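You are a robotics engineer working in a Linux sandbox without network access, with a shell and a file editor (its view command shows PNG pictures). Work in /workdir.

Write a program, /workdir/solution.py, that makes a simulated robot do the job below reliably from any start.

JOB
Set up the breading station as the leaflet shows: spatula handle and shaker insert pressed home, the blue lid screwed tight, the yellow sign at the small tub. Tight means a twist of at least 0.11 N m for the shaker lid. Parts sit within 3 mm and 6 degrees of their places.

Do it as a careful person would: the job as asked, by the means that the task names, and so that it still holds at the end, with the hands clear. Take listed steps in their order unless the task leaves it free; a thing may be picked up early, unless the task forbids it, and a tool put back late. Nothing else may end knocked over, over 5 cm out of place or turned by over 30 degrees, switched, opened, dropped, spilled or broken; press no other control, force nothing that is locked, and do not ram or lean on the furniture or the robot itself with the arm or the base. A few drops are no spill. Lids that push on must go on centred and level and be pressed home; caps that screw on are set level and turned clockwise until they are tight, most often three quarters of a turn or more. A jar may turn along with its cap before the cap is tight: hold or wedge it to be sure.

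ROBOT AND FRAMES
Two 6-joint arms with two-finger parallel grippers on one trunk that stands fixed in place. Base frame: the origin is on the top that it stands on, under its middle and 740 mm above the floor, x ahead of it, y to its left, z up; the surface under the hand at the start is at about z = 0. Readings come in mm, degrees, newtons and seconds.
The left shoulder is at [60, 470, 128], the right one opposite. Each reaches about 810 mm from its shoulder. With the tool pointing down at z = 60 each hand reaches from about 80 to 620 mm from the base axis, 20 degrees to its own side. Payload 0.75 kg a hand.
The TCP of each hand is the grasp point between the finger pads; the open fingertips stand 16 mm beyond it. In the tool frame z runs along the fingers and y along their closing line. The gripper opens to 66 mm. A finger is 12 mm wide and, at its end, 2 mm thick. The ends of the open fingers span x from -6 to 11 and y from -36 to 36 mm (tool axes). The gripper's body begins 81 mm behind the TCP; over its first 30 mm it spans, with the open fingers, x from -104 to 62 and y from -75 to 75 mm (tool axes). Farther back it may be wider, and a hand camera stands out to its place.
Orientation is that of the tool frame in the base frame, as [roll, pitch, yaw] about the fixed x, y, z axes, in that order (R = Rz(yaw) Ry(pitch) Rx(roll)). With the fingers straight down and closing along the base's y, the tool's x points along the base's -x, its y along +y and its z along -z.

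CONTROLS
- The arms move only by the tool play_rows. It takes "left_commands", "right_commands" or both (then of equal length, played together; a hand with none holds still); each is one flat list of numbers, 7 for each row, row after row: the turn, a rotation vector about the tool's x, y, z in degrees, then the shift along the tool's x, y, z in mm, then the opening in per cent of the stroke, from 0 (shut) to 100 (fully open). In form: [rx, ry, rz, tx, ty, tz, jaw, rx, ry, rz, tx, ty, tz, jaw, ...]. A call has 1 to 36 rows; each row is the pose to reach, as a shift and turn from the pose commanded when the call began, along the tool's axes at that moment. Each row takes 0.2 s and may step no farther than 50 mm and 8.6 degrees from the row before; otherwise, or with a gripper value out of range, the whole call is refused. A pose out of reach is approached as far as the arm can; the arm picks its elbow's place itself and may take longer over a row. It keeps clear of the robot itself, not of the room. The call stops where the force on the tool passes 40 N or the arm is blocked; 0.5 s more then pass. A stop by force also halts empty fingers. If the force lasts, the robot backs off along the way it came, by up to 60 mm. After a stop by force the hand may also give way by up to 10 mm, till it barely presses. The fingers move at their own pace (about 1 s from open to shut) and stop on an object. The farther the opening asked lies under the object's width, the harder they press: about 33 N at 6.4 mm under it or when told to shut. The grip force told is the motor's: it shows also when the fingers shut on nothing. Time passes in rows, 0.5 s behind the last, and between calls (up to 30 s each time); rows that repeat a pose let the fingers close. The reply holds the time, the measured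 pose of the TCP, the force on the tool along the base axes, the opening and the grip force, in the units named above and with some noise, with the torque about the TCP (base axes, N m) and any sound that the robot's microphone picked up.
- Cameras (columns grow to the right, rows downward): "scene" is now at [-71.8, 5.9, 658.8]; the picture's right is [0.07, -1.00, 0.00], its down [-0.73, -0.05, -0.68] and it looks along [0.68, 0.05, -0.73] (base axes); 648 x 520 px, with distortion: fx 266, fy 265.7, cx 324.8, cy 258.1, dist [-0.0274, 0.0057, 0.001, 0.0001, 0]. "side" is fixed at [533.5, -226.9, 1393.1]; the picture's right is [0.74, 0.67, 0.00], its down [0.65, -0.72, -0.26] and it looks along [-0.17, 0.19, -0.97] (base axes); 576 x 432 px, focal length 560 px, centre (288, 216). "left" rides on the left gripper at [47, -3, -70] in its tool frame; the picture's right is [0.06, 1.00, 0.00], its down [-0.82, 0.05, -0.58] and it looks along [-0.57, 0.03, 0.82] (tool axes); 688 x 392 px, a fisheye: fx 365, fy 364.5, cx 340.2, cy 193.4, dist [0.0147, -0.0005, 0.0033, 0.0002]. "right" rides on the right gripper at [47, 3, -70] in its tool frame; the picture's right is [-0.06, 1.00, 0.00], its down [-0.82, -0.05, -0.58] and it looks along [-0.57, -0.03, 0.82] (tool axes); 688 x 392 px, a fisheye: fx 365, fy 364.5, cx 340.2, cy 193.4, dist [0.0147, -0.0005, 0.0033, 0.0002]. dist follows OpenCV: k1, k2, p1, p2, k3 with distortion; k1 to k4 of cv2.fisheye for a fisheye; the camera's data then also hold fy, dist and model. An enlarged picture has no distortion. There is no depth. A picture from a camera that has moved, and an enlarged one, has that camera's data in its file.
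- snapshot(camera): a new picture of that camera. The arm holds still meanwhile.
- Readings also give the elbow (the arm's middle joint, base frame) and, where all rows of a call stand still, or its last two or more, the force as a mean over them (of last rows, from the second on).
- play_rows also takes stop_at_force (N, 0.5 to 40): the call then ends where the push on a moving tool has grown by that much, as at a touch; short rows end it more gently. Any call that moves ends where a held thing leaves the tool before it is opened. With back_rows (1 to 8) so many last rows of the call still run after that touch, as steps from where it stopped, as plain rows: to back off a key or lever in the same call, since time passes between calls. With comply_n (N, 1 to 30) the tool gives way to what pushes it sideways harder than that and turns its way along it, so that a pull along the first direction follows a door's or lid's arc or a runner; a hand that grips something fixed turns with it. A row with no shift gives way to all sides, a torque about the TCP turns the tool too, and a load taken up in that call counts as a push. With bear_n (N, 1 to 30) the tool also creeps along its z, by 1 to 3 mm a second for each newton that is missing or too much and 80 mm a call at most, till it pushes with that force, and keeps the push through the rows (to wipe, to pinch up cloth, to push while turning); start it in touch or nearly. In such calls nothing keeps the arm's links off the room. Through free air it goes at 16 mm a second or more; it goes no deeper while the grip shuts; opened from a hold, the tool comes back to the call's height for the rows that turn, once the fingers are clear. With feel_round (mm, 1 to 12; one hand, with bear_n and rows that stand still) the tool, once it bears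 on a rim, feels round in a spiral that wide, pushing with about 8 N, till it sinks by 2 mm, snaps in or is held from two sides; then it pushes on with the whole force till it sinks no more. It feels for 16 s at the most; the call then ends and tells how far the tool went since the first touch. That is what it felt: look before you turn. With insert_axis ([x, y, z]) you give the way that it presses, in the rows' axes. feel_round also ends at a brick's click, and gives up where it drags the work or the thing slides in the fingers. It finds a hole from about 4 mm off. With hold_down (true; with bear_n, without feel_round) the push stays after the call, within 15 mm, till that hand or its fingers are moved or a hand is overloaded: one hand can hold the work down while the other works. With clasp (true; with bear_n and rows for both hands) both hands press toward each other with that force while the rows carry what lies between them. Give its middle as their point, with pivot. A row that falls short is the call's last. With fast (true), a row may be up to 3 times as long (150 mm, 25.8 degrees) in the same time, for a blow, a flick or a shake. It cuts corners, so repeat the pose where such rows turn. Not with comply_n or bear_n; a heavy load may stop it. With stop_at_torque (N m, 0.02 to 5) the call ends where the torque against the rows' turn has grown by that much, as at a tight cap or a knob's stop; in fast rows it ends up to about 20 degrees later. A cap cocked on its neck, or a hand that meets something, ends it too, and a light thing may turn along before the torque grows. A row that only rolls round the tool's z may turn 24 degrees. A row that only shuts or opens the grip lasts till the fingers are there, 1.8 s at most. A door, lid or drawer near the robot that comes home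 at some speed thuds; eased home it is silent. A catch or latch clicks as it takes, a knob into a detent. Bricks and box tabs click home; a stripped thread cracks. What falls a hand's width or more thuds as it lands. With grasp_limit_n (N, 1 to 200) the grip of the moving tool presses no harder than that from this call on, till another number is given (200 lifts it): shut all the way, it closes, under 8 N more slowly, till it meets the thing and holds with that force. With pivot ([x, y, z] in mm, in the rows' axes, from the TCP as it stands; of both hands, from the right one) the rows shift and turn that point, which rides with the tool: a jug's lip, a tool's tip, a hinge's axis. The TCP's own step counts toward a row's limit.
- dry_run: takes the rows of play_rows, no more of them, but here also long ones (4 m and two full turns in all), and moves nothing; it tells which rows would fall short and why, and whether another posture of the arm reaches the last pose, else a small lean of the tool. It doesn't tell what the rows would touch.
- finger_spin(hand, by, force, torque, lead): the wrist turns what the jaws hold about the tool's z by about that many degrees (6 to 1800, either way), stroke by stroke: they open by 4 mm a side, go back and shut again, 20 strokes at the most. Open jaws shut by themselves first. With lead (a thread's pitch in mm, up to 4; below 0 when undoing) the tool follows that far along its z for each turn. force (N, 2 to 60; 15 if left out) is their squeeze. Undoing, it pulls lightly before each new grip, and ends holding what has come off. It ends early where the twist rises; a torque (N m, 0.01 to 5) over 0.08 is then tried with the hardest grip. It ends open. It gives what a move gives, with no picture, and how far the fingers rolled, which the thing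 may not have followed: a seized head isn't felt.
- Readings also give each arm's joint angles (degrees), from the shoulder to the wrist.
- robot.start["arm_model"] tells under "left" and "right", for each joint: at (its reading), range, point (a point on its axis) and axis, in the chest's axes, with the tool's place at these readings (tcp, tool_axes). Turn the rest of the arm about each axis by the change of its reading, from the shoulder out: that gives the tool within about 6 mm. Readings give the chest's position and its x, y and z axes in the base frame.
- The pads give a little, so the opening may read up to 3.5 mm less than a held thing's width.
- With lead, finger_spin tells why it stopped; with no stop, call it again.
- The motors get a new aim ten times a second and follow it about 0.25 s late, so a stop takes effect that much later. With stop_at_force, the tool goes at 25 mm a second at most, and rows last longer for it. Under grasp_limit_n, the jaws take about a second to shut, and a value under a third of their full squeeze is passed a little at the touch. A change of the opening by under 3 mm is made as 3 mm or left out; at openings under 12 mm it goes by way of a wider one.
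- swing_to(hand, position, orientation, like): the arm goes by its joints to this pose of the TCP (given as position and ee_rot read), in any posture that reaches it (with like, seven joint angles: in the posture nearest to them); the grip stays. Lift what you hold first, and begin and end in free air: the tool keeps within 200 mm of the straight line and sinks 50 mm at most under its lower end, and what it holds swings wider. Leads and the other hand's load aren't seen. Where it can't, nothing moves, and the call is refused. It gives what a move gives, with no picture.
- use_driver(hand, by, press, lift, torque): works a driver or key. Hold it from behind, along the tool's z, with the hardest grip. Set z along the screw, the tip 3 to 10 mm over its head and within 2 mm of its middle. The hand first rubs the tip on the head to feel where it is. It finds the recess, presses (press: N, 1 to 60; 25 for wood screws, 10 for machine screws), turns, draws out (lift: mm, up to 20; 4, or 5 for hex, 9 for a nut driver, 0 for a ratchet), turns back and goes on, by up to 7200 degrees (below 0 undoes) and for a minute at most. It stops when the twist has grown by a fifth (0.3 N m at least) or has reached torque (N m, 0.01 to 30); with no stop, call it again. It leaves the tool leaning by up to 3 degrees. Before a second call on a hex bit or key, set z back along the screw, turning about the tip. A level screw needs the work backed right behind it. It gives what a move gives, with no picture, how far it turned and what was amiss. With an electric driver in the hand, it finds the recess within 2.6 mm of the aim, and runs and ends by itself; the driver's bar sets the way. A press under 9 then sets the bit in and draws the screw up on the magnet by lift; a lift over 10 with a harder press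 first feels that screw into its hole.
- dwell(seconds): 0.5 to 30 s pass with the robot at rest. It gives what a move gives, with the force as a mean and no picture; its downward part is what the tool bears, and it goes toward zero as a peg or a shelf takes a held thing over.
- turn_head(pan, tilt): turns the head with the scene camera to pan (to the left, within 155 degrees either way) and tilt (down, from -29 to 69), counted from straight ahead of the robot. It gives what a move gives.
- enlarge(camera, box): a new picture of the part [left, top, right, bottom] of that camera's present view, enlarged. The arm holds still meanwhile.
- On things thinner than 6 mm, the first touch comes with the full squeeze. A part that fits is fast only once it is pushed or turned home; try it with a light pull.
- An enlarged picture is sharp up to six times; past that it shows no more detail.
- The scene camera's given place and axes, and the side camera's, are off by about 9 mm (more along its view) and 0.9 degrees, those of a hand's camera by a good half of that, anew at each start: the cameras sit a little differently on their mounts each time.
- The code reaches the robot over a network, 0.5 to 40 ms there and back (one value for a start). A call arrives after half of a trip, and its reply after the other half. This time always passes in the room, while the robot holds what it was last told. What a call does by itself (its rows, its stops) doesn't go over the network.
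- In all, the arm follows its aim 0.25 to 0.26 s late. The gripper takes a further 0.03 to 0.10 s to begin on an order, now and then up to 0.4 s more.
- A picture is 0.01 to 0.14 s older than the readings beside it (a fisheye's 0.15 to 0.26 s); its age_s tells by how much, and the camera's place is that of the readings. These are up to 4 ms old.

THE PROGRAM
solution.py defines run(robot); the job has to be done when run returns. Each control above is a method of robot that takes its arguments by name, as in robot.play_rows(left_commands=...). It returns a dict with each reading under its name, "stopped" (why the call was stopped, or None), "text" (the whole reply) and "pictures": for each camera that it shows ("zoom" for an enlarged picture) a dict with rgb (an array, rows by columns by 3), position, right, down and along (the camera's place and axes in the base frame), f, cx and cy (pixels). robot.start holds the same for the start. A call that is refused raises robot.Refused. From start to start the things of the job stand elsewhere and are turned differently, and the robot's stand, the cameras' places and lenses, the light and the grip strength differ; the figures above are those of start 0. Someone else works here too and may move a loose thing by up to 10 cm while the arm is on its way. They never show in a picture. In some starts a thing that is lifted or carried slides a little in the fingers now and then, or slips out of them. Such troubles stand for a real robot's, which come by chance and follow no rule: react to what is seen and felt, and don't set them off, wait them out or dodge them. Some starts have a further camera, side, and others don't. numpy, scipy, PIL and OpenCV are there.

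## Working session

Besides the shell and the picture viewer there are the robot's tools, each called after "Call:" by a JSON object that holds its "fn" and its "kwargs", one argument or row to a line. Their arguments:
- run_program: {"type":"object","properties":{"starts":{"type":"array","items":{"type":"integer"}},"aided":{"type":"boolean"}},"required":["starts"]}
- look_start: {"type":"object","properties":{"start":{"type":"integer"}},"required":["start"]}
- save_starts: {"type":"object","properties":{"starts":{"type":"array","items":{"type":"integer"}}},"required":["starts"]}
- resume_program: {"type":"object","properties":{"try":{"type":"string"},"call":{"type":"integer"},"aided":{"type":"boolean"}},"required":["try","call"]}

Start 0 reads:
time: 0.0
left_position: [338.8, 98.3, 221.7]
left_ee_rot: [178.9, -0.9, 179.7]
left_force: [0.1, -0.8, 0.0]
left_wrist_torque: [-0.02, 0.01, 0.01]
left_grip_width: 66.0
left_gripper_force: 0.1
left_joint angles: [53.1, 23.1, 0.0, 59.1, 0.1, 99.2, 52.8]
left_elbow: [162.8, 331.9, 381.1]
right_position: [322.1, -141.5, 222.9]
right_ee_rot: [-179.0, -0.9, -179.5]
right_force: [0.5, 0.4, 0.9]
right_wrist_torque: [0.0, -0.03, -0.02]
right_grip_width: 66.0
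right_gripper_force: 0.2
right_joint angles: [51.4, 12.9, 0.0, 74.2, 0.1, 94.2, 50.8]
right_elbow: [137.9, -371.9, 407.0]
chest position: [-0.1, -0.0, 127.8]
chest axes: [[1.0, 0.0004, 0.0], [-0.0004, 1.0, 0.0], [0.0, 0.0, 1.0]]
head pan, tilt: [3.8, 47.1]
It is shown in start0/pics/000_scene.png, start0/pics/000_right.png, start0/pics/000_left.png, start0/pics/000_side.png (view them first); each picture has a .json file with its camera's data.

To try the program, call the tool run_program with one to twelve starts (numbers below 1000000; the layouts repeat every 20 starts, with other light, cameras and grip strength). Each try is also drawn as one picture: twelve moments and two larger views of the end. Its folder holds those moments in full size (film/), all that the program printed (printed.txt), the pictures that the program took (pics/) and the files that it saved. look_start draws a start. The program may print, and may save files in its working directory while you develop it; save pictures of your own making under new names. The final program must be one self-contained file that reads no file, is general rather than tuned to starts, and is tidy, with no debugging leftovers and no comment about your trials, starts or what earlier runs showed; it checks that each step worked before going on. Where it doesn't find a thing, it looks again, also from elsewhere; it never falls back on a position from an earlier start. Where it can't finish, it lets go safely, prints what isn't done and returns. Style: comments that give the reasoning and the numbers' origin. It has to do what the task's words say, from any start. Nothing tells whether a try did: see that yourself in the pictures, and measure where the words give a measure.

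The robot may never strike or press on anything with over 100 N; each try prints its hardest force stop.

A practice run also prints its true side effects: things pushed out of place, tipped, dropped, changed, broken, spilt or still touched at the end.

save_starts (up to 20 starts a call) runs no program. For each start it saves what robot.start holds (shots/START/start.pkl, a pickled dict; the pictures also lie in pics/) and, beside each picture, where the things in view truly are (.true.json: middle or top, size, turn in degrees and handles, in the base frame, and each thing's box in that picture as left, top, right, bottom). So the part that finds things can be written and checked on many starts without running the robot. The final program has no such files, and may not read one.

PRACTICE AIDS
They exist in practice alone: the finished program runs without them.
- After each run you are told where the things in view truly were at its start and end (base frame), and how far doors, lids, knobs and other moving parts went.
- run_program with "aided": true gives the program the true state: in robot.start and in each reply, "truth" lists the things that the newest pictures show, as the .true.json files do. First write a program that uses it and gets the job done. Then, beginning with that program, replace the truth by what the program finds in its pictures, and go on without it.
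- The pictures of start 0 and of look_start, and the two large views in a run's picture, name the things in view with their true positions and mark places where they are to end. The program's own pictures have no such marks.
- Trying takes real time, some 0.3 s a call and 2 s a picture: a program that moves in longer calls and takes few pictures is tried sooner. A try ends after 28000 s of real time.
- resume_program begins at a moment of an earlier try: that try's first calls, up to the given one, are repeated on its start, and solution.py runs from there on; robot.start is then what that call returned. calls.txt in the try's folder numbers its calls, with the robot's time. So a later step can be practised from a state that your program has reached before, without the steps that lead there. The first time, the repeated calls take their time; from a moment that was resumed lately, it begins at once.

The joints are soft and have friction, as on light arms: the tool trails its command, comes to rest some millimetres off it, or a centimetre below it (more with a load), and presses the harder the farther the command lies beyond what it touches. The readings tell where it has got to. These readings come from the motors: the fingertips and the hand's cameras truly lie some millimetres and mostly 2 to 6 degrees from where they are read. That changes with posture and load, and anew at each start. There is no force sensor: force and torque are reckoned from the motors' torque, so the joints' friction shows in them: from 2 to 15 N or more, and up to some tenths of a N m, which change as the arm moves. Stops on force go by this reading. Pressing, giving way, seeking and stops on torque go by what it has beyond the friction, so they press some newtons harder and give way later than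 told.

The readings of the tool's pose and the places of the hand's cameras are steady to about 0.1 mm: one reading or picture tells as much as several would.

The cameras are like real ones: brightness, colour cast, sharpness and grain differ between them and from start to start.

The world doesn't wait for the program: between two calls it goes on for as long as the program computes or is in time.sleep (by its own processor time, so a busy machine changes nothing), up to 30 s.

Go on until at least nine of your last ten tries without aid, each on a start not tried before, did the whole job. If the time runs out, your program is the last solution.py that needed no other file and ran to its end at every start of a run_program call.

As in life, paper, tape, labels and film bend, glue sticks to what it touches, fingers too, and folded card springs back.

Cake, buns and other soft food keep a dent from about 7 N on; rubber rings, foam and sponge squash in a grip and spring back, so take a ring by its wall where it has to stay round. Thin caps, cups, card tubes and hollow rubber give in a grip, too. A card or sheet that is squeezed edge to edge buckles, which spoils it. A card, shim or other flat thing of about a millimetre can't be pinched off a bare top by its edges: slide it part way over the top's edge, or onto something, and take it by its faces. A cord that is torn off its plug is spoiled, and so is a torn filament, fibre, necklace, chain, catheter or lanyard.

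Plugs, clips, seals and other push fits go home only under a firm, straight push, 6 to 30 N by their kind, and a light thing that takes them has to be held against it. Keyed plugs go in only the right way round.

```bash
cd /workdir; ls -laR . | head -50; for f in start0/pics/*.json; do echo $f; cat $f; echo; done; nproc; free -g; python3 -c "import cv2, scipy, numpy; print(cv2.__version__, scipy.__version__, numpy.__version__)"
```

```text
.:
total 16
drwxr-xr-x  4 agent agent 4096 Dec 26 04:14 .
drwxr-xr-x 22 root  root  4096 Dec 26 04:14 ..
drwxr-xr-x  2 agent agent 4096 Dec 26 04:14 pics
drwxr-xr-x  3 agent agent 4096 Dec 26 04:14 start0

./pics:
total 8
drwxr-xr-x 2 agent agent 4096 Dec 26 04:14 .
drwxr-xr-x 4 agent agent 4096 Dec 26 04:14 ..

./start0:
total 12
drwxr-xr-x 3 agent agent 4096 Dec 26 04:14 .
drwxr-xr-x 4 agent agent 4096 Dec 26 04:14 ..
drwxr-xr-x 2 agent agent 4096 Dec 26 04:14 pics

./start0/pics:
total 1548
drwxr-xr-x 2 agent agent   4096 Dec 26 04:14 .
drwxr-xr-x 3 agent agent   4096 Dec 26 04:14 ..
-rw-r--r-- 1 agent agent    269 Jan  1  1970 000_left.json
-rw-r--r-- 1 agent agent 356307 Jan  1  1970 000_left.png
-rw-r--r-- 1 agent agent    271 Jan  1  1970 000_right.json
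-rw-r--r-- 1 agent agent 335245 Jan  1  1970 000_right.png
-rw-r--r-- 1 agent agent    268 Jan  1  1970 000_scene.json
-rw-r--r-- 1 agent agent 458097 Jan  1  1970 000_scene.png
-rw-r--r-- 1 agent agent    195 Jan  1  1970 000_side.json
-rw-r--r-- 1 agent agent 409152 Jan  1  1970 000_side.png
start0/pics/000_left.json
{"position": [292.7, 94.6, 292.3], "right": [-0.0532, 0.9984, 0.0213], "down": [0.8258, 0.032, 0.5631], "along": [0.5615, 0.0475, -0.8261], "f": 365.0, "cx": 340.2, "cy": 193.4, "fy": 364.5, "dist": [0.0147, -0.0005, 0.0033, 0.0002], "model": "fisheye", "age_s": 0.188}
start0/pics/000_right.json
{"position": [275.1, -137.9, 294.5], "right": [0.0527, 0.9985, -0.017], "down": [0.8261, -0.034, 0.5625], "along": [0.561, -0.0437, -0.8266], "f": 365.0, "cx": 340.2, "cy": 193.4, "fy": 364.5, "dist": [0.0147, -0.0005, 0.0033, 0.0002], "model": "fisheye", "age_s": 0.166}
start0/pics/000_scene.json
{"position": [-71.8, 5.9, 658.8], "right": [0.0667, -0.9978, 0.0], "down": [-0.7303, -0.0488, -0.6813], "along": [0.6798, 0.0454, -0.732], "f": 266.0, "cx": 324.8, "cy": 258.1, "fy": 265.7, "dist": [-0.0274, 0.0057, 0.001, 0.0001, 0], "model": "radial", "age_s": 0.02}
start0/pics/000_side.json
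{"position": [533.5, -226.9, 1393.1], "right": [0.741, 0.6715, 0.0], "down": [0.6484, -0.7155, -0.2602], "along": [-0.1747, 0.1928, -0.9656], "f": 560.2, "cx": 288.0, "cy": 216.0, "age_s": 0.069}
2
               total        used        free      shared  buff/cache   available
Mem:               3           0           3           0           0           3
Swap:              0           0           0
4.12.0 1.16.1 2.3.5
```

View /workdir/start0/pics/000_scene.png

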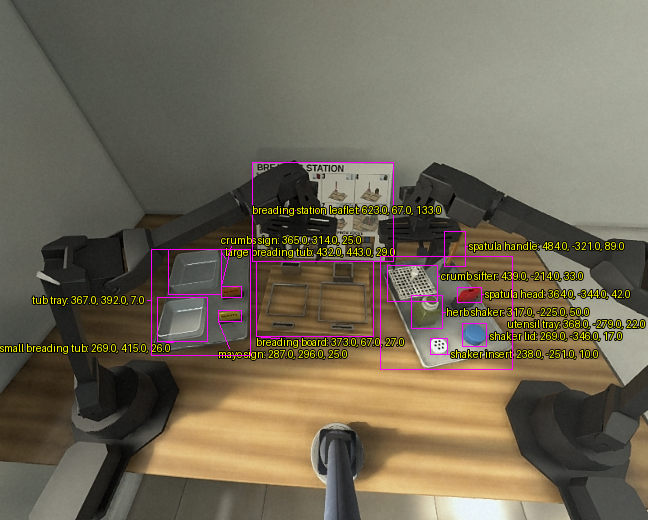

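View /workdir/start0/pics/000_right.png

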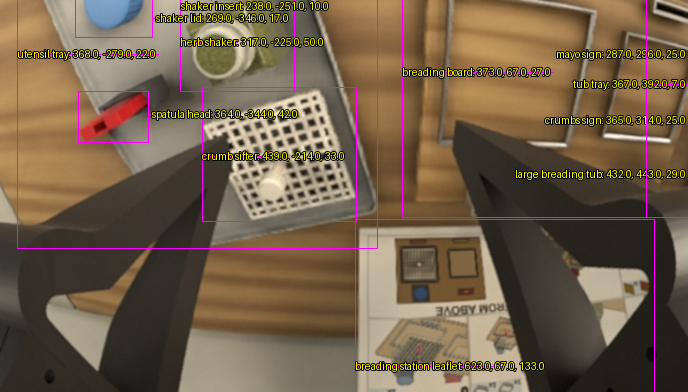

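View /workdir/start0/pics/000_left.png

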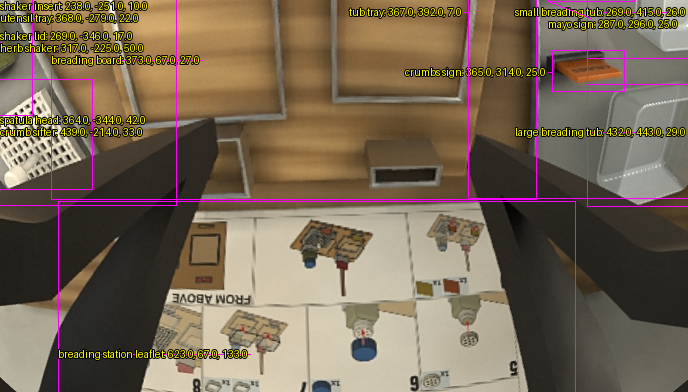

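View /workdir/start0/pics/000_side.png

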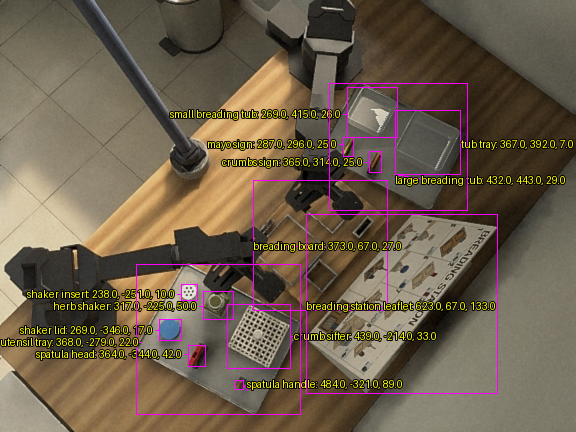

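Call:
{"fn": "save_starts", "kwargs": {
  "starts": [0,1,2,3,4,5,6,7,8,9,10,11,12,13,14,15,16,17,18,19]
}}

```text
shots/0: start.pkl, pics/000_scene.true.json, pics/000_right.true.json, pics/000_left.true.json, pics/000_side.true.json
shots/1: start.pkl, pics/000_scene.true.json, pics/000_right.true.json, pics/000_left.true.json, pics/000_side.true.json
shots/2: start.pkl, pics/000_scene.true.json, pics/000_right.true.json, pics/000_left.true.json, pics/000_side.true.json
shots/3: start.pkl, pics/000_scene.true.json, pics/000_right.true.json, pics/000_left.true.json, pics/000_side.true.json
shots/4: start.pkl, pics/000_scene.true.json, pics/000_right.true.json, pics/000_left.true.json, pics/000_side.true.json
shots/5: start.pkl, pics/000_scene.true.json, pics/000_right.true.json, pics/000_left.true.json, pics/000_side.true.json
shots/6: start.pkl, pics/000_scene.true.json, pics/000_right.true.json, pics/000_left.true.json, pics/000_side.true.json
shots/7: start.pkl, pics/000_scene.true.json, pics/000_right.true.json, pics/000_left.true.json, pics/000_side.true.json
shots/8: start.pkl, pics/000_scene.true.json, pics/000_right.true.json, pics/000_left.true.json, pics/000_side.true.json
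shots/9: start.pkl, pics/000_scene.true.json, pics/000_right.true.json, pics/000_left.true.json, pics/000_side.true.json
shots/10: start.pkl, pics/000_scene.true.json, pics/000_right.true.json, pics/000_left.true.json, pics/000_side.true.json
shots/11: start.pkl, pics/000_scene.true.json, pics/000_right.true.json, pics/000_left.true.json, pics/000_side.true.json
shots/12: start.pkl, pics/000_scene.true.json, pics/000_right.true.json, pics/000_left.true.json, pics/000_side.true.json
shots/13: start.pkl, pics/000_scene.true.json, pics/000_right.true.json, pics/000_left.true.json, pics/000_side.true.json
shots/14: start.pkl, pics/000_scene.true.json, pics/000_right.true.json, pics/000_left.true.json, pics/000_side.true.json
shots/15: start.pkl, pics/000_scene.true.json, pics/000_right.true.json, pics/000_left.true.json, pics/000_side.true.json
shots/16: start.pkl, pics/000_scene.true.json, pics/000_right.true.json, pics/000_left.true.json, pics/000_side.true.json
shots/17: start.pkl, pics/000_scene.true.json, pics/000_right.true.json, pics/000_left.true.json, pics/000_side.true.json
shots/18: start.pkl, pics/000_scene.true.json, pics/000_right.true.json, pics/000_left.true.json, pics/000_side.true.json
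shots/19: start.pkl, pics/000_scene.true.json, pics/000_right.true.json, pics/000_left.true.json, pics/000_side.true.json
```

Call:
{"fn": "look_start", "kwargs": {
  "start": 1
}}

```text
time: 0.0
left_position: [328.4, 130.2, 251.4]
left_ee_rot: [179.0, -0.8, 179.7]
left_force: [0.8, 0.1, 0.1]
left_wrist_torque: [-0.01, 0.01, 0.01]
left_grip_width: 65.9
left_gripper_force: 0.0
left_joint angles: [51.7, 16.5, 0.0, 63.5, 0.0, 101.3, 51.4]
left_elbow: [148.1, 359.1, 399.0]
right_position: [387.6, -244.4, 223.7]
right_ee_rot: [-179.4, -0.8, -179.7]
right_force: [0.4, -0.6, 1.0]
right_wrist_torque: [-0.01, 0.0, 0.0]
right_grip_width: 65.9
right_gripper_force: 0.1
right_joint angles: [34.6, 8.1, 0.0, 80.6, 0.0, 92.4, 34.2]
right_elbow: [144.1, -413.1, 417.0]
chest position: [0.1, -0.1, 128.1]
chest axes: [[1.0, 0.0004, 0.0], [-0.0004, 1.0, 0.0], [0.0, 0.0, 1.0]]
head pan, tilt: [4.1, 62.8]
pictures: runs/002_start1/pics/000_scene.png, runs/002_start1/pics/000_right.png, runs/002_start1/pics/000_left.png, runs/002_start1/pics/000_side.png
```

```bash
cd /workdir; ls shots/0 shots/0/pics; cat shots/0/pics/000_scene.true.json; python3 -c "
import pickle
d=pickle.load(open('shots/0/start.pkl','rb'))
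for k,v in d.items():
    if k=='pictures':
        for c,p in v.items(): print(c,{a:(b if a!='rgb' else b.shape) for a,b in p.items()})
    else: print(k,repr(v))
"
```

```text
shots/0:
pics
start.pkl

shots/0/pics:
000_left.json
000_left.png
000_left.true.json
000_right.json
000_right.png
000_right.true.json
000_scene.json
000_scene.png
000_scene.true.json
000_side.json
000_side.png
000_side.true.json
{"time_s": 0.0, "things": [{"name": "breading board", "centre": [373.0, 67.0, 27.0], "size": [310.0, 230.0, 54.0], "yaw": -90.0, "tilt": 0, "foot_top_z": [0.0, 54.0], "box": [256, 261, 373, 336]}, {"name": "small breading tub", "centre": [269.0, 415.0, 26.0], "size": [105.0, 105.0, 44.0], "yaw": -77.0, "tilt": 0, "foot_top_z": [4.0, 48.0], "box": [157, 297, 207, 341]}, {"name": "mayo sign", "centre": [287.0, 296.0, 25.0], "size": [50.0, 5.0, 42.0], "yaw": -77.0, "tilt": 0, "foot_top_z": [4.0, 46.0], "box": [218, 310, 241, 321]}, {"name": "large breading tub", "centre": [432.0, 443.0, 29.0], "size": [130.0, 130.0, 50.0], "yaw": -77.0, "tilt": 0, "foot_top_z": [4.0, 54.0], "box": [168, 249, 221, 294]}, {"name": "crumbs sign", "centre": [365.0, 314.0, 25.0], "size": [50.0, 5.0, 42.0], "yaw": -77.0, "tilt": 0, "foot_top_z": [4.0, 46.0], "box": [221, 286, 241, 297]}, {"name": "crumb sifter", "centre": [439.0, -214.0, 33.0], "size": [112.0, 112.0, 58.0], "yaw": -75.0, "tilt": 0, "foot_top_z": [4.0, 62.0], "box": [387, 265, 437, 301]}, {"name": "spatula head", "centre": [364.0, -344.0, 42.0], "size": [48.0, 12.0, 75.0], "yaw": -75.0, "tilt": 0, "foot_top_z": [4.0, 79.0], "box": [457, 287, 481, 302]}, {"name": "herb shaker", "centre": [317.0, -225.0, 50.0], "size": [50.0, 50.0, 91.0], "yaw": -75.0, "tilt": 0, "foot_top_z": [4.0, 95.0], "box": [411, 295, 442, 328]}, {"name": "spatula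 handle", "centre": [484.0, -321.0, 89.0], "size": [14.0, 6.0, 170.0], "yaw": -75.0, "tilt": 2, "foot_top_z": [4.0, 174.0], "box": [444, 231, 465, 266]}, {"name": "shaker insert", "centre": [238.0, -251.0, 10.0], "size": [39.0, 39.0, 11.0], "yaw": -75.0, "tilt": 0, "foot_top_z": [4.0, 15.0], "box": [430, 338, 447, 354]}, {"name": "shaker lid", "centre": [269.0, -346.0, 17.0], "size": [49.0, 49.0, 25.0], "yaw": -75.0, "tilt": 0, "foot_top_z": [4.0, 29.0], "box": [462, 323, 486, 346]}, {"name": "utensil tray", "centre": [368.0, -279.0, 22.0], "size": [240.0, 330.0, 44.0], "yaw": -75.0, "tilt": 0, "foot_top_z": [0.0, 44.0], "box": [380, 256, 512, 369]}, {"name": "breading station leaflet", "centre": [623.0, 67.0, 133.0], "size": [420.0, 193.0, 265.0], "yaw": -90.0, "tilt": 0, "foot_top_z": [0.0, 265.0], "box": [252, 162, 393, 261]}, {"name": "tub tray", "centre": [367.0, 392.0, 7.0], "size": [240.0, 330.0, 14.0], "yaw": -77.0, "tilt": 0, "foot_top_z": [0.0, 14.0], "box": [151, 249, 250, 355]}]}stopped None
text 'time: 0.0\nleft_position: [338.8, 98.3, 221.7]\nleft_ee_rot: [178.9, -0.9, 179.7]\nleft_force: [0.1, -0.8, 0.0]\nleft_wrist_torque: [-0.02, 0.01, 0.01]\nleft_grip_width: 66.0\nleft_gripper_force: 0.1\nleft_joint angles: [53.1, 23.1, 0.0, 59.1, 0.1, 99.2, 52.8]\nleft_elbow: [162.8, 331.9, 381.1]\nright_position: [322.1, -141.5, 222.9]\nright_ee_rot: [-179.0, -0.9, -179.5]\nright_force: [0.5, 0.4, 0.9]\nright_wrist_torque: [0.0, -0.03, -0.02]\nright_grip_width: 66.0\nright_gripper_force: 0.2\nright_joint angles: [51.4, 12.9, 0.0, 74.2, 0.1, 94.2, 50.8]\nright_elbow: [137.9, -371.9, 407.0]\nchest position: [-0.1, -0.0, 127.8]\nchest axes: [[1.0, 0.0004, 0.0], [-0.0004, 1.0, 0.0], [0.0, 0.0, 1.0]]\nhead pan, tilt: [3.8, 47.1]'
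time 0.0
left_position [338.8, 98.3, 221.7]
left_ee_rot [178.9, -0.9, 179.7]
left_force [0.1, -0.8, 0.0]
left_wrist_torque [-0.02, 0.01, 0.01]
left_grip_width 66.0
left_gripper_force 0.1
left_joint angles [53.1, 23.1, 0.0, 59.1, 0.1, 99.2, 52.8]
left_elbow [162.8, 331.9, 381.1]
right_position [322.1, -141.5, 222.9]
right_ee_rot [-179.0, -0.9, -179.5]
right_force [0.5, 0.4, 0.9]
right_wrist_torque [0.0, -0.03, -0.02]
right_grip_width 66.0
right_gripper_force 0.2
right_joint angles [51.4, 12.9, 0.0, 74.2, 0.1, 94.2, 50.8]
right_elbow [137.9, -371.9, 407.0]
chest position [-0.1, -0.0, 127.8]
chest axes [[1.0, 0.0004, 0.0], [-0.0004, 1.0, 0.0], [0.0, 0.0, 1.0]]
head pan, tilt [3.8, 47.1]
scene {'position': array([-71.8,   5.9, 658.8]), 'right': array([ 0.0667, -0.9978,  0.    ]), 'down': array([-0.7303, -0.0488, -0.6813]), 'along': array([ 0.6798,  0.0454, -0.732 ]), 'f': 266.0, 'cx': 324.8, 'cy': 258.1, 'fy': 265.7, 'dist': array([-0.0274,  0.0057,  0.001 ,  0.0001,  0.    ]), 'model': 'radial', 'age_s': 0.02, 'rgb': (520, 648, 3)}
right {'position': array([ 275.1, -137.9,  294.5]), 'right': array([ 0.0527,  0.9985, -0.017 ]), 'down': array([ 0.8261, -0.034 ,  0.5625]), 'along': array([ 0.561 , -0.0437, -0.8266]), 'f': 365.0, 'cx': 340.2, 'cy': 193.4, 'fy': 364.5, 'dist': array([ 0.0147, -0.0005,  0.0033,  0.0002]), 'model': 'fisheye', 'age_s': 0.166, 'rgb': (392, 688, 3)}
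left {'position': array([292.7,  94.6, 292.3]), 'right': array([-0.0532,  0.9984,  0.0213]), 'down': array([0.8258, 0.032 , 0.5631]), 'along': array([ 0.5615,  0.0475, -0.8261]), 'f': 365.0, 'cx': 340.2, 'cy': 193.4, 'fy': 364.5, 'dist': array([ 0.0147, -0.0005,  0.0033,  0.0002]), 'model': 'fisheye', 'age_s': 0.188, 'rgb': (392, 688, 3)}
side {'position': array([ 533.5, -226.9, 1393.1]), 'right': array([0.741 , 0.6715, 0.    ]), 'down': array([ 0.6484, -0.7155, -0.2602]), 'along': array([-0.1747,  0.1928, -0.9656]), 'f': 560.2, 'cx': 288.0, 'cy': 216.0, 'age_s': 0.069, 'rgb': (432, 576, 3)}
arm_model {'left': {'at': [53.11, 23.09, 0.0, 59.1, 0.06, 99.25, 52.78], 'range': [[-175.0, 175.0], [-104.0, 70.0], [0.0, 0.0], [2.0, 178.0], [-175.0, 175.0], [-105.0, 126.0], [-175.0, 175.0]], 'point': [[60.0, 470.0, -48.0], [60.0, 470.0, 0.0], [60.0, 470.0, 0.0], [163.5, 332.1, 252.7], [282.5, 173.6, 279.9], [341.9, 94.4, 293.5], [340.3, 96.4, 188.7]], 'axis': [[0.0, 0.0, -1.0], [0.7998, 0.6003, 0.0], [0.0, 0.0, 0.0], [0.7998, 0.6003, 0.0], [-0.5947, 0.7923, -0.136], [0.7998, 0.6002, -0.001], [0.0158, -0.0194, 0.9997]], 'slides': [False, False, False, False, False, False, False], 'tcp': [338.9, 98.3, 93.8], 'tool_axes': [[-0.9999, 0.0049, 0.0151], [0.0052, 0.9998, 0.0193], [-0.015, 0.0194, -0.9997]]}, 'right': {'at': [51.37, 12.89, 0.0, 74.2, 0.11, 94.25, 50.84], 'range': [[-175.0, 175.0], [-104.0, 70.0], [0.0, 0.0], [2.0, 178.0], [-175.0, 175.0], [-105.0, 126.0], [-175.0, 175.0]], 'point': [[60.0, -470.0, -48.0], [60.0, -470.0, 0.0], [60.0, -470.0, 0.0], [138.0, -372.4, 279.2], [262.7, -216.3, 289.3], [325.1, -138.3, 294.4], [323.4, -140.1, 189.7]], 'axis': [[0.0, 0.0, 1.0], [-0.7812, 0.6243, 0.0], [0.0, 0.0, 0.0], [-0.7812, 0.6243, 0.0], [0.6235, 0.7802, 0.0508], [-0.7812, 0.6242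, 0.0019], [-0.016, -0.017, -0.9997]], 'slides': [False, False, False, False, False, False, False], 'tcp': [322.0, -141.7, 94.7], 'tool_axes': [[-0.9998, -0.0084, 0.0154], [-0.0087, 0.9998, -0.0169], [-0.0152, -0.017, -0.9997]]}}
```

View /workdir/runs/002_start1/pics/000_scene.png

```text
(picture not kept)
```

```bash
cd /workdir; python3 -c "
import json,pickle
names=None
for s in range(20):
    d=pickle.load(open(f'shots/{s}/start.pkl','rb'))
    t={}
    for c in ['scene','side','left','right']:
        for x in json.load(open(f'shots/{s}/pics/000_{c}.true.json'))['things']: t[x['name']]=x
    print(s,d['head pan, tilt'],d['left_position'],d['right_position'],d['pictures']['scene']['position'], d['pictures']['scene']['f'],d['pictures']['scene']['rgb'].shape,d['pictures']['left']['f'],d['chest position'])
    print('    ',' | '.join(f\"{n.split()[-1] if 'tub' not in n and 'sign' not in n else n[:5]} {int(x['centre'][0])},{int(x['centre'][1])},{int(x['yaw'])}\" for n,x in sorted(t.items())))
    print('    ',[ (x['size']) for n,x in sorted(t.items())] if s<3 else '')
"
python3 -c "
from PIL import Image
import pickle
W=648;H=520
for k in range(2):
  im=Image.new('RGB',(W*3,H*2))
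  for i in range(6):
    d=pickle.load(open(f'/workdir/shots/{k*6+i}/start.pkl','rb'))
    im.paste(Image.fromarray(d['pictures']['scene']['rgb']),(W*(i%3),H*(i//3)))
  im.save(f'/workdir/m{k}.png')
"
```

```text
0 [3.8, 47.1] [338.8, 98.3, 221.7] [322.1, -141.5, 222.9] [-71.8   5.9 658.8] 266.0 (520, 648, 3) 365.0 [-0.1, -0.0, 127.8]
     board 373,67,-90 | leaflet 623,67,-90 | sifter 439,-214,-75 | crumb 365,314,-77 | shaker 317,-225,-75 | large 432,443,-77 | mayo  287,296,-77 | insert 238,-251,-75 | lid 269,-346,-75 | small 269,415,-77 | handle 484,-321,-75 | head 364,-344,-75 | tub t 367,392,-77 | tray 368,-279,-75
     [[310.0, 230.0, 54.0], [420.0, 193.0, 265.0], [112.0, 112.0, 58.0], [50.0, 5.0, 42.0], [50.0, 50.0, 91.0], [130.0, 130.0, 50.0], [50.0, 5.0, 42.0], [39.0, 39.0, 11.0], [49.0, 49.0, 25.0], [105.0, 105.0, 44.0], [14.0, 6.0, 170.0], [48.0, 12.0, 75.0], [240.0, 330.0, 14.0], [240.0, 330.0, 44.0]]
1 [4.1, 62.8] [328.4, 130.2, 251.4] [387.6, -244.4, 223.7] [-91.    4.9 636.9] 344.6 (520, 648, 3) 365.0 [0.1, -0.1, 128.1]
     board 373,67,-90 | leaflet 623,67,-90 | sifter 411,-214,-73 | crumb 368,307,-76 | shaker 291,-231,-73 | large 433,436,-76 | mayo  290,288,-76 | insert 213,-260,-73 | lid 248,-354,-73 | small 271,406,-76 | handle 462,-319,-73 | head 343,-348,-73 | tub t 369,384,-76 | tray 343,-283,-73
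     [[310.0, 230.0, 54.0], [420.0, 193.0, 265.0], [112.0, 112.0, 58.0], [50.0, 5.0, 42.0], [50.0, 50.0, 91.0], [130.0, 130.0, 50.0], [50.0, 5.0, 42.0], [39.0, 39.0, 11.0], [49.0, 49.0, 25.0], [105.0, 105.0, 44.0], [14.0, 6.0, 170.0], [48.0, 12.0, 75.0], [240.0, 330.0, 14.0], [240.0, 330.0, 44.0]]
2 [7.9, 55.5] [333.1, 115.0, 222.2] [317.5, -152.0, 223.1] [-81.9  10.8 646.5] 264.6 (520, 648, 3) 365.0 [0.1, -0.1, 128.1]
     board 373,67,-90 | leaflet 623,67,-90 | sifter 443,-199,-81 | crumb 362,336,-79 | shaker 321,-199,-81 | large 435,463,-79 | mayo  284,321,-79 | insert 240,-217,-81 | lid 262,-315,-81 | small 271,441,-79 | handle 479,-310,-81 | head 357,-322,-81 | tub t 368,414,-79 | tray 366,-257,-81
     [[310.0, 230.0, 54.0], [420.0, 193.0, 265.0], [112.0, 112.0, 58.0], [50.0, 5.0, 42.0], [50.0, 50.0, 91.0], [130.0, 130.0, 50.0], [50.0, 5.0, 42.0], [39.0, 39.0, 11.0], [49.0, 49.0, 25.0], [105.0, 105.0, 44.0], [14.0, 6.0, 170.0], [48.0, 12.0, 75.0], [240.0, 330.0, 14.0], [240.0, 330.0, 44.0]]
3 [16.1, 51.4] [344.5, 236.5, 223.8] [281.3, -59.6, 268.5] [-79.7  23.2 652.2] 312.4 (520, 648, 3) 365.0 [-0.1, 0.1, 127.9]
     board 323,117,-90 | leaflet 573,117,-90 | sifter 392,-149,-81 | crumb 310,409,-95 | shaker 270,-148,-81 | large 414,510,-95 | mayo  230,415,-95 | insert 189,-166,-81 | lid 211,-264,-81 | small 250,534,-95 | handle 427,-259,-81 | head 305,-271,-81 | tub t 336,482,-95 | tray 315,-207,-81
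     
4 [7.6, 55.7] [278.0, 79.6, 272.2] [302.9, -182.6, 294.5] [-82.1  10.4 646.2] 321.5 (520, 648, 3) 365.0 [0.0, -0.1, 127.9]
     board 373,67,-90 | leaflet 623,67,-90 | sifter 435,-218,-87 | crumb 373,350,-91 | shaker 314,-204,-87 | large 470,458,-91 | mayo  293,352,-91 | insert 231,-214,-87 | lid 243,-313,-87 | small 305,472,-91 | handle 458,-332,-87 | head 336,-330,-87 | tub t 394,425,-91 | tray 352,-267,-87
     
5 [9.3, 50.4] [338.4, 97.8, 221.7] [303.9, -179.4, 278.0] [-76.3  13.6 653.8] 280.9 (520, 648, 3) 365.0 [-0.2, 0.1, 127.9]
     board 373,67,-90 | leaflet 623,67,-90 | sifter 441,-196,-83 | crumb 369,339,-82 | shaker 319,-192,-83 | large 448,461,-82 | mayo  290,328,-82 | insert 237,-207,-83 | lid 256,-306,-83 | small 284,448,-82 | handle 473,-308,-83 | head 350,-316,-83 | tub t 379,416,-82 | tray 362,-251,-83
     
6 [7.5, 56.0] [326.1, 135.8, 245.4] [303.4, -180.7, 257.9] [-82.5  10.1 645.8] 295.5 (520, 648, 3) 365.0 [-0.0, 0.1, 128.1]
     board 373,67,-90 | leaflet 623,67,-90 | sifter 443,-217,-84 | crumb 350,346,-80 | shaker 322,-209,-84 | large 425,471,-80 | mayo  271,333,-80 | insert 240,-223,-84 | lid 256,-322,-84 | small 261,453,-80 | handle 473,-329,-84 | head 350,-334,-84 | tub t 357,424,-80 | tray 364,-270,-84
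     
7 [10.9, 55.5] [337.8, 101.8, 222.2] [266.4, -109.4, 280.9] [-82.6  14.8 646.5] 267.0 (520, 648, 3) 365.0 [0.3, 0.0, 128.0]
     board 373,67,-90 | leaflet 630,76,-89 | sifter 443,-212,-82 | crumb 394,352,-67 | shaker 321,-208,-82 | large 439,490,-67 | mayo  320,321,-67 | insert 240,-224,-82 | lid 259,-323,-82 | small 283,436,-67 | handle 475,-324,-82 | head 353,-332,-82 | tub t 383,429,-67 | tray 364,-268,-82
     
8 [6.6, 64.9] [339.2, 96.6, 222.2] [347.1, -232.7, 245.9] [-94.2   7.6 634.4] 293.3 (520, 648, 3) 365.0 [0.2, -0.1, 128.0]
     board 373,67,-90 | leaflet 623,67,-90 | sifter 415,-215,-72 | crumb 357,324,-84 | shaker 295,-233,-72 | large 440,443,-84 | mayo  277,316,-84 | insert 217,-263,-72 | lid 254,-356,-72 | small 275,436,-84 | handle 467,-319,-72 | head 348,-349,-72 | tub t 369,401,-84 | tray 348,-284,-72
     
9 [2.4, 61.7] [394.5, 469.3, 202.2] [290.4, -301.8, 328.1] [-89.3   3.  638.4] 317.3 (520, 648, 3) 365.0 [-0.0, -0.0, 127.8]
     board 373,-33,-90 | sifter 432,-290,-83 | crumb 341,237,-75 | shaker 310,-284,-83 | large 404,369,-75 | mayo  264,216,-75 | insert 228,-299,-83 | lid 246,-398,-83 | small 242,334,-75 | handle 462,-402,-83 | head 340,-409,-83 | tub t 341,315,-75 | tray 353,-345,-83
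     
10 [9.1, 61.5] [326.9, 132.4, 222.9] [318.1, -150.4, 223.2] [-89.9  11.2 638.5] 265.6 (520, 648, 3) 365.0 [-0.1, -0.1, 128.1]
     board 373,117,-90 | leaflet 623,117,-90 | sifter 431,-181,-85 | crumb 371,397,-80 | shaker 310,-172,-85 | large 445,522,-80 | mayo  292,383,-80 | insert 228,-184,-85 | lid 243,-283,-85 | small 281,503,-80 | handle 459,-294,-85 | head 336,-297,-85 | tub t 377,474,-80 | tray 351,-233,-85
     
11 [-2.2, 47.2] [287.3, -3.8, 220.8] [273.1, -225.2, 306.0] [-72.   -3.4 658.5] 276.2 (520, 648, 3) 365.0 [-0.0, -0.1, 128.0]
     board 373,-33,-90 | leaflet 629,-28,-91 | sifter 423,-297,-79 | crumb 340,220,-77 | shaker 301,-300,-79 | large 407,348,-77 | mayo  262,201,-77 | insert 220,-320,-79 | lid 245,-417,-79 | small 244,320,-77 | handle 461,-407,-79 | head 339,-422,-79 | tub t 342,297,-77 | tray 348,-357,-79
     
12 [11.9, 57.0] [324.5, 138.7, 223.2] [327.8, -129.3, 264.0] [-84.6  15.8 644.4] 321.5 (520, 648, 3) 365.0 [0.2, 0.0, 127.9]
     board 373,117,-90 | leaflet 623,117,-90 | sifter 438,-160,-71 | crumb 343,391,-78 | shaker 318,-181,-71 | large 414,518,-78 | mayo  265,375,-78 | insert 241,-213,-71 | lid 280,-305,-71 | small 250,494,-78 | handle 492,-263,-71 | head 374,-296,-71 | tub t 347,468,-78 | tray 373,-231,-71
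     
13 [3.0, 56.1] [342.9, 81.4, 221.5] [301.4, -183.6, 258.4] [-82.1   4.1 645.6] 322.3 (520, 648, 3) 365.0 [-0.2, -0.2, 128.1]
     board 373,17,-90 | leaflet 623,17,-90 | sifter 446,-232,-78 | crumb 343,266,-77 | shaker 324,-237,-78 | large 412,394,-77 | mayo  265,249,-77 | insert 244,-259,-78 | lid 271,-356,-78 | small 249,368,-77 | handle 487,-340,-78 | head 365,-358,-78 | tub t 347,344,-77 | tray 372,-293,-78
     
14 [6.7, 48.8] [328.1, 129.9, 222.5] [311.2, -167.1, 275.7] [-74.   10.  656.2] 339.4 (520, 648, 3) 365.0 [0.0, 0.1, 128.1]
     board 373,67,-90 | leaflet 631,55,-89 | sifter 439,-197,-75 | crumb 344,298,-80 | shaker 318,-207,-75 | large 418,423,-80 | mayo  265,284,-80 | insert 239,-233,-75 | lid 270,-328,-75 | small 253,404,-80 | handle 485,-304,-75 | head 364,-327,-75 | tub t 350,376,-80 | tray 368,-262,-75
     
15 [1.2, 46.2] [348.6, 48.9, 221.3] [329.0, -257.4, 251.0] [-70.9   1.8 660.1] 285.9 (520, 648, 3) 365.0 [0.2, 0.1, 127.9]
     board 373,17,-90 | leaflet 619,48,-88 | sifter 433,-271,-75 | crumb 379,292,-66 | shaker 312,-283,-75 | large 421,431,-66 | mayo  306,259,-66 | insert 233,-310,-75 | lid 265,-405,-75 | small 266,373,-66 | handle 480,-378,-75 | head 360,-402,-75 | tub t 367,369,-66 | tray 363,-337,-75
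     
16 [5.4, 48.9] [343.9, 77.0, 221.9] [313.2, -161.1, 223.3] [-74.    8.2 656.1] 303.9 (520, 648, 3) 365.0 [0.1, 0.0, 128.0]
     board 373,67,-90 | leaflet 625,73,-89 | sifter 443,-216,-67 | crumb 349,310,-82 | shaker 325,-245,-67 | large 429,432,-82 | mayo  270,300,-82 | insert 250,-282,-67 | lid 295,-372,-67 | small 264,420,-82 | handle 504,-315,-67 | head 388,-356,-67 | tub t 359,387,-82 | tray 383,-291,-67
     
17 [9.1, 57.1] [326.2, 136.7, 248.4] [315.5, -158.1, 251.2] [-84.2  12.1 644.2] 347.8 (520, 648, 3) 365.0 [-0.2, -0.0, 127.9]
     board 336,67,-179 | leaflet 623,67,-90 | sifter 434,-173,-76 | crumb 363,352,-87 | shaker 312,-182,-76 | large 451,467,-87 | mayo  283,347,-87 | insert 233,-206,-76 | lid 262,-302,-76 | small 286,468,-87 | handle 477,-281,-76 | head 357,-302,-76 | tub t 378,428,-87 | tray 362,-237,-76
     
18 [13.3, 46.1] [325.6, 136.0, 223.0] [335.2, -106.0, 222.7] [-73.2  20.5 660.2] 283.0 (520, 648, 3) 365.0 [0.1, 0.1, 127.9]
     board 373,117,-90 | leaflet 624,105,-90 | sifter 439,-138,-79 | crumb 340,385,-78 | shaker 318,-142,-79 | large 411,512,-78 | mayo  262,368,-78 | insert 237,-162,-79 | lid 262,-259,-79 | small 247,488,-78 | handle 478,-248,-79 | head 357,-263,-79 | tub t 344,462,-78 | tray 365,-199,-79
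     
19 [11.1, 46.2] [359.9, 211.8, 223.3] [334.8, -107.2, 222.4] [-72.5  17.2 660.2] 289.2 (520, 648, 3) 365.0 [0.1, 0.1, 128.1]
     board 373,117,-90 | leaflet 623,117,-90 | sifter 435,-158,-81 | crumb 349,399,-82 | shaker 313,-156,-81 | large 429,520,-82 | mayo  270,388,-82 | insert 232,-173,-81 | lid 253,-271,-81 | small 264,508,-82 | handle 469,-269,-81 | head 347,-279,-81 | tub t 359,476,-82 | tray 358,-215,-81
     
```

View /workdir/m0.png

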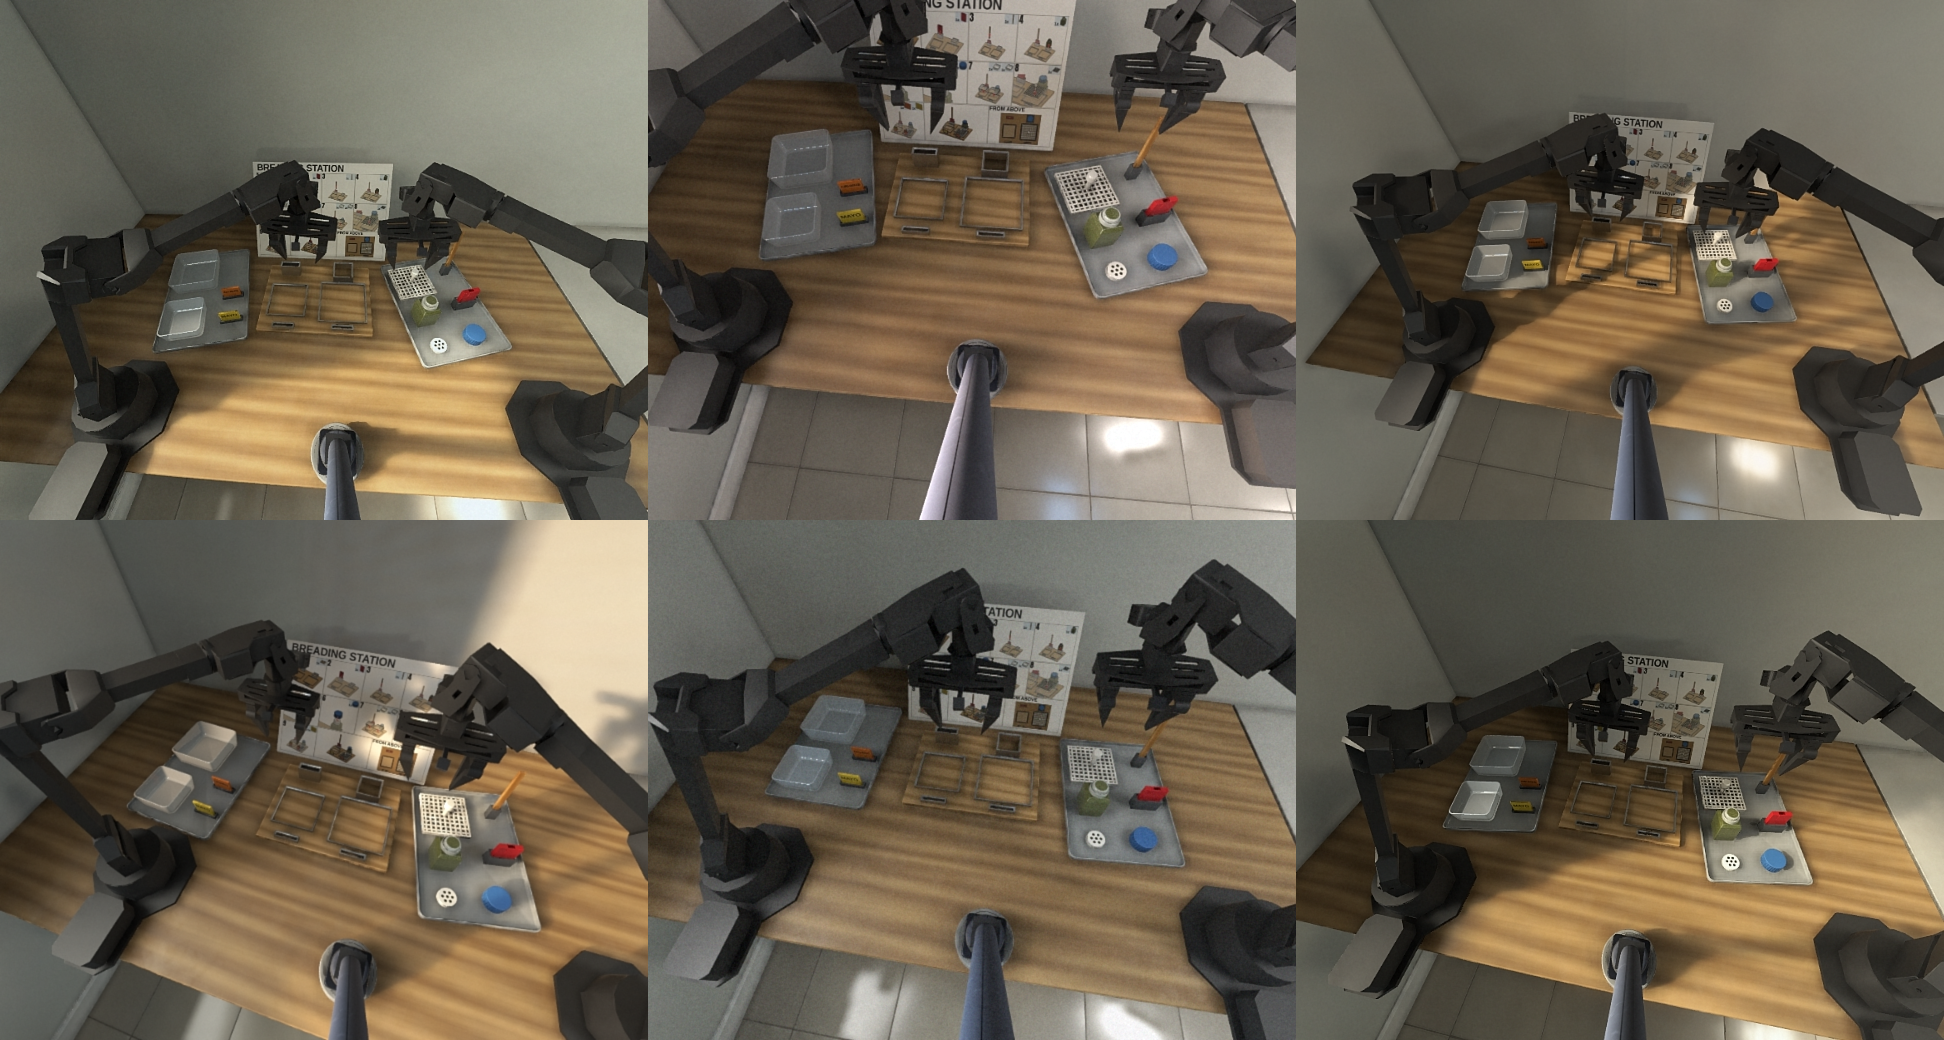

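```bash
cd /workdir; python3 -c "
from PIL import Image
import pickle
W=648;H=520
for k,ss in enumerate([[6,7,8,9,10,11],[12,14,15,16,17,19]]):
  im=Image.new('RGB',(W*3,H*2))
  for i,s in enumerate(ss):
    d=pickle.load(open(f'/workdir/shots/{s}/start.pkl','rb'))
    im.paste(Image.fromarray(d['pictures']['scene']['rgb']),(W*(i%3),H*(i//3)))
  im.save(f'/workdir/m{k}.png')
"
```

```text
(no output)
```

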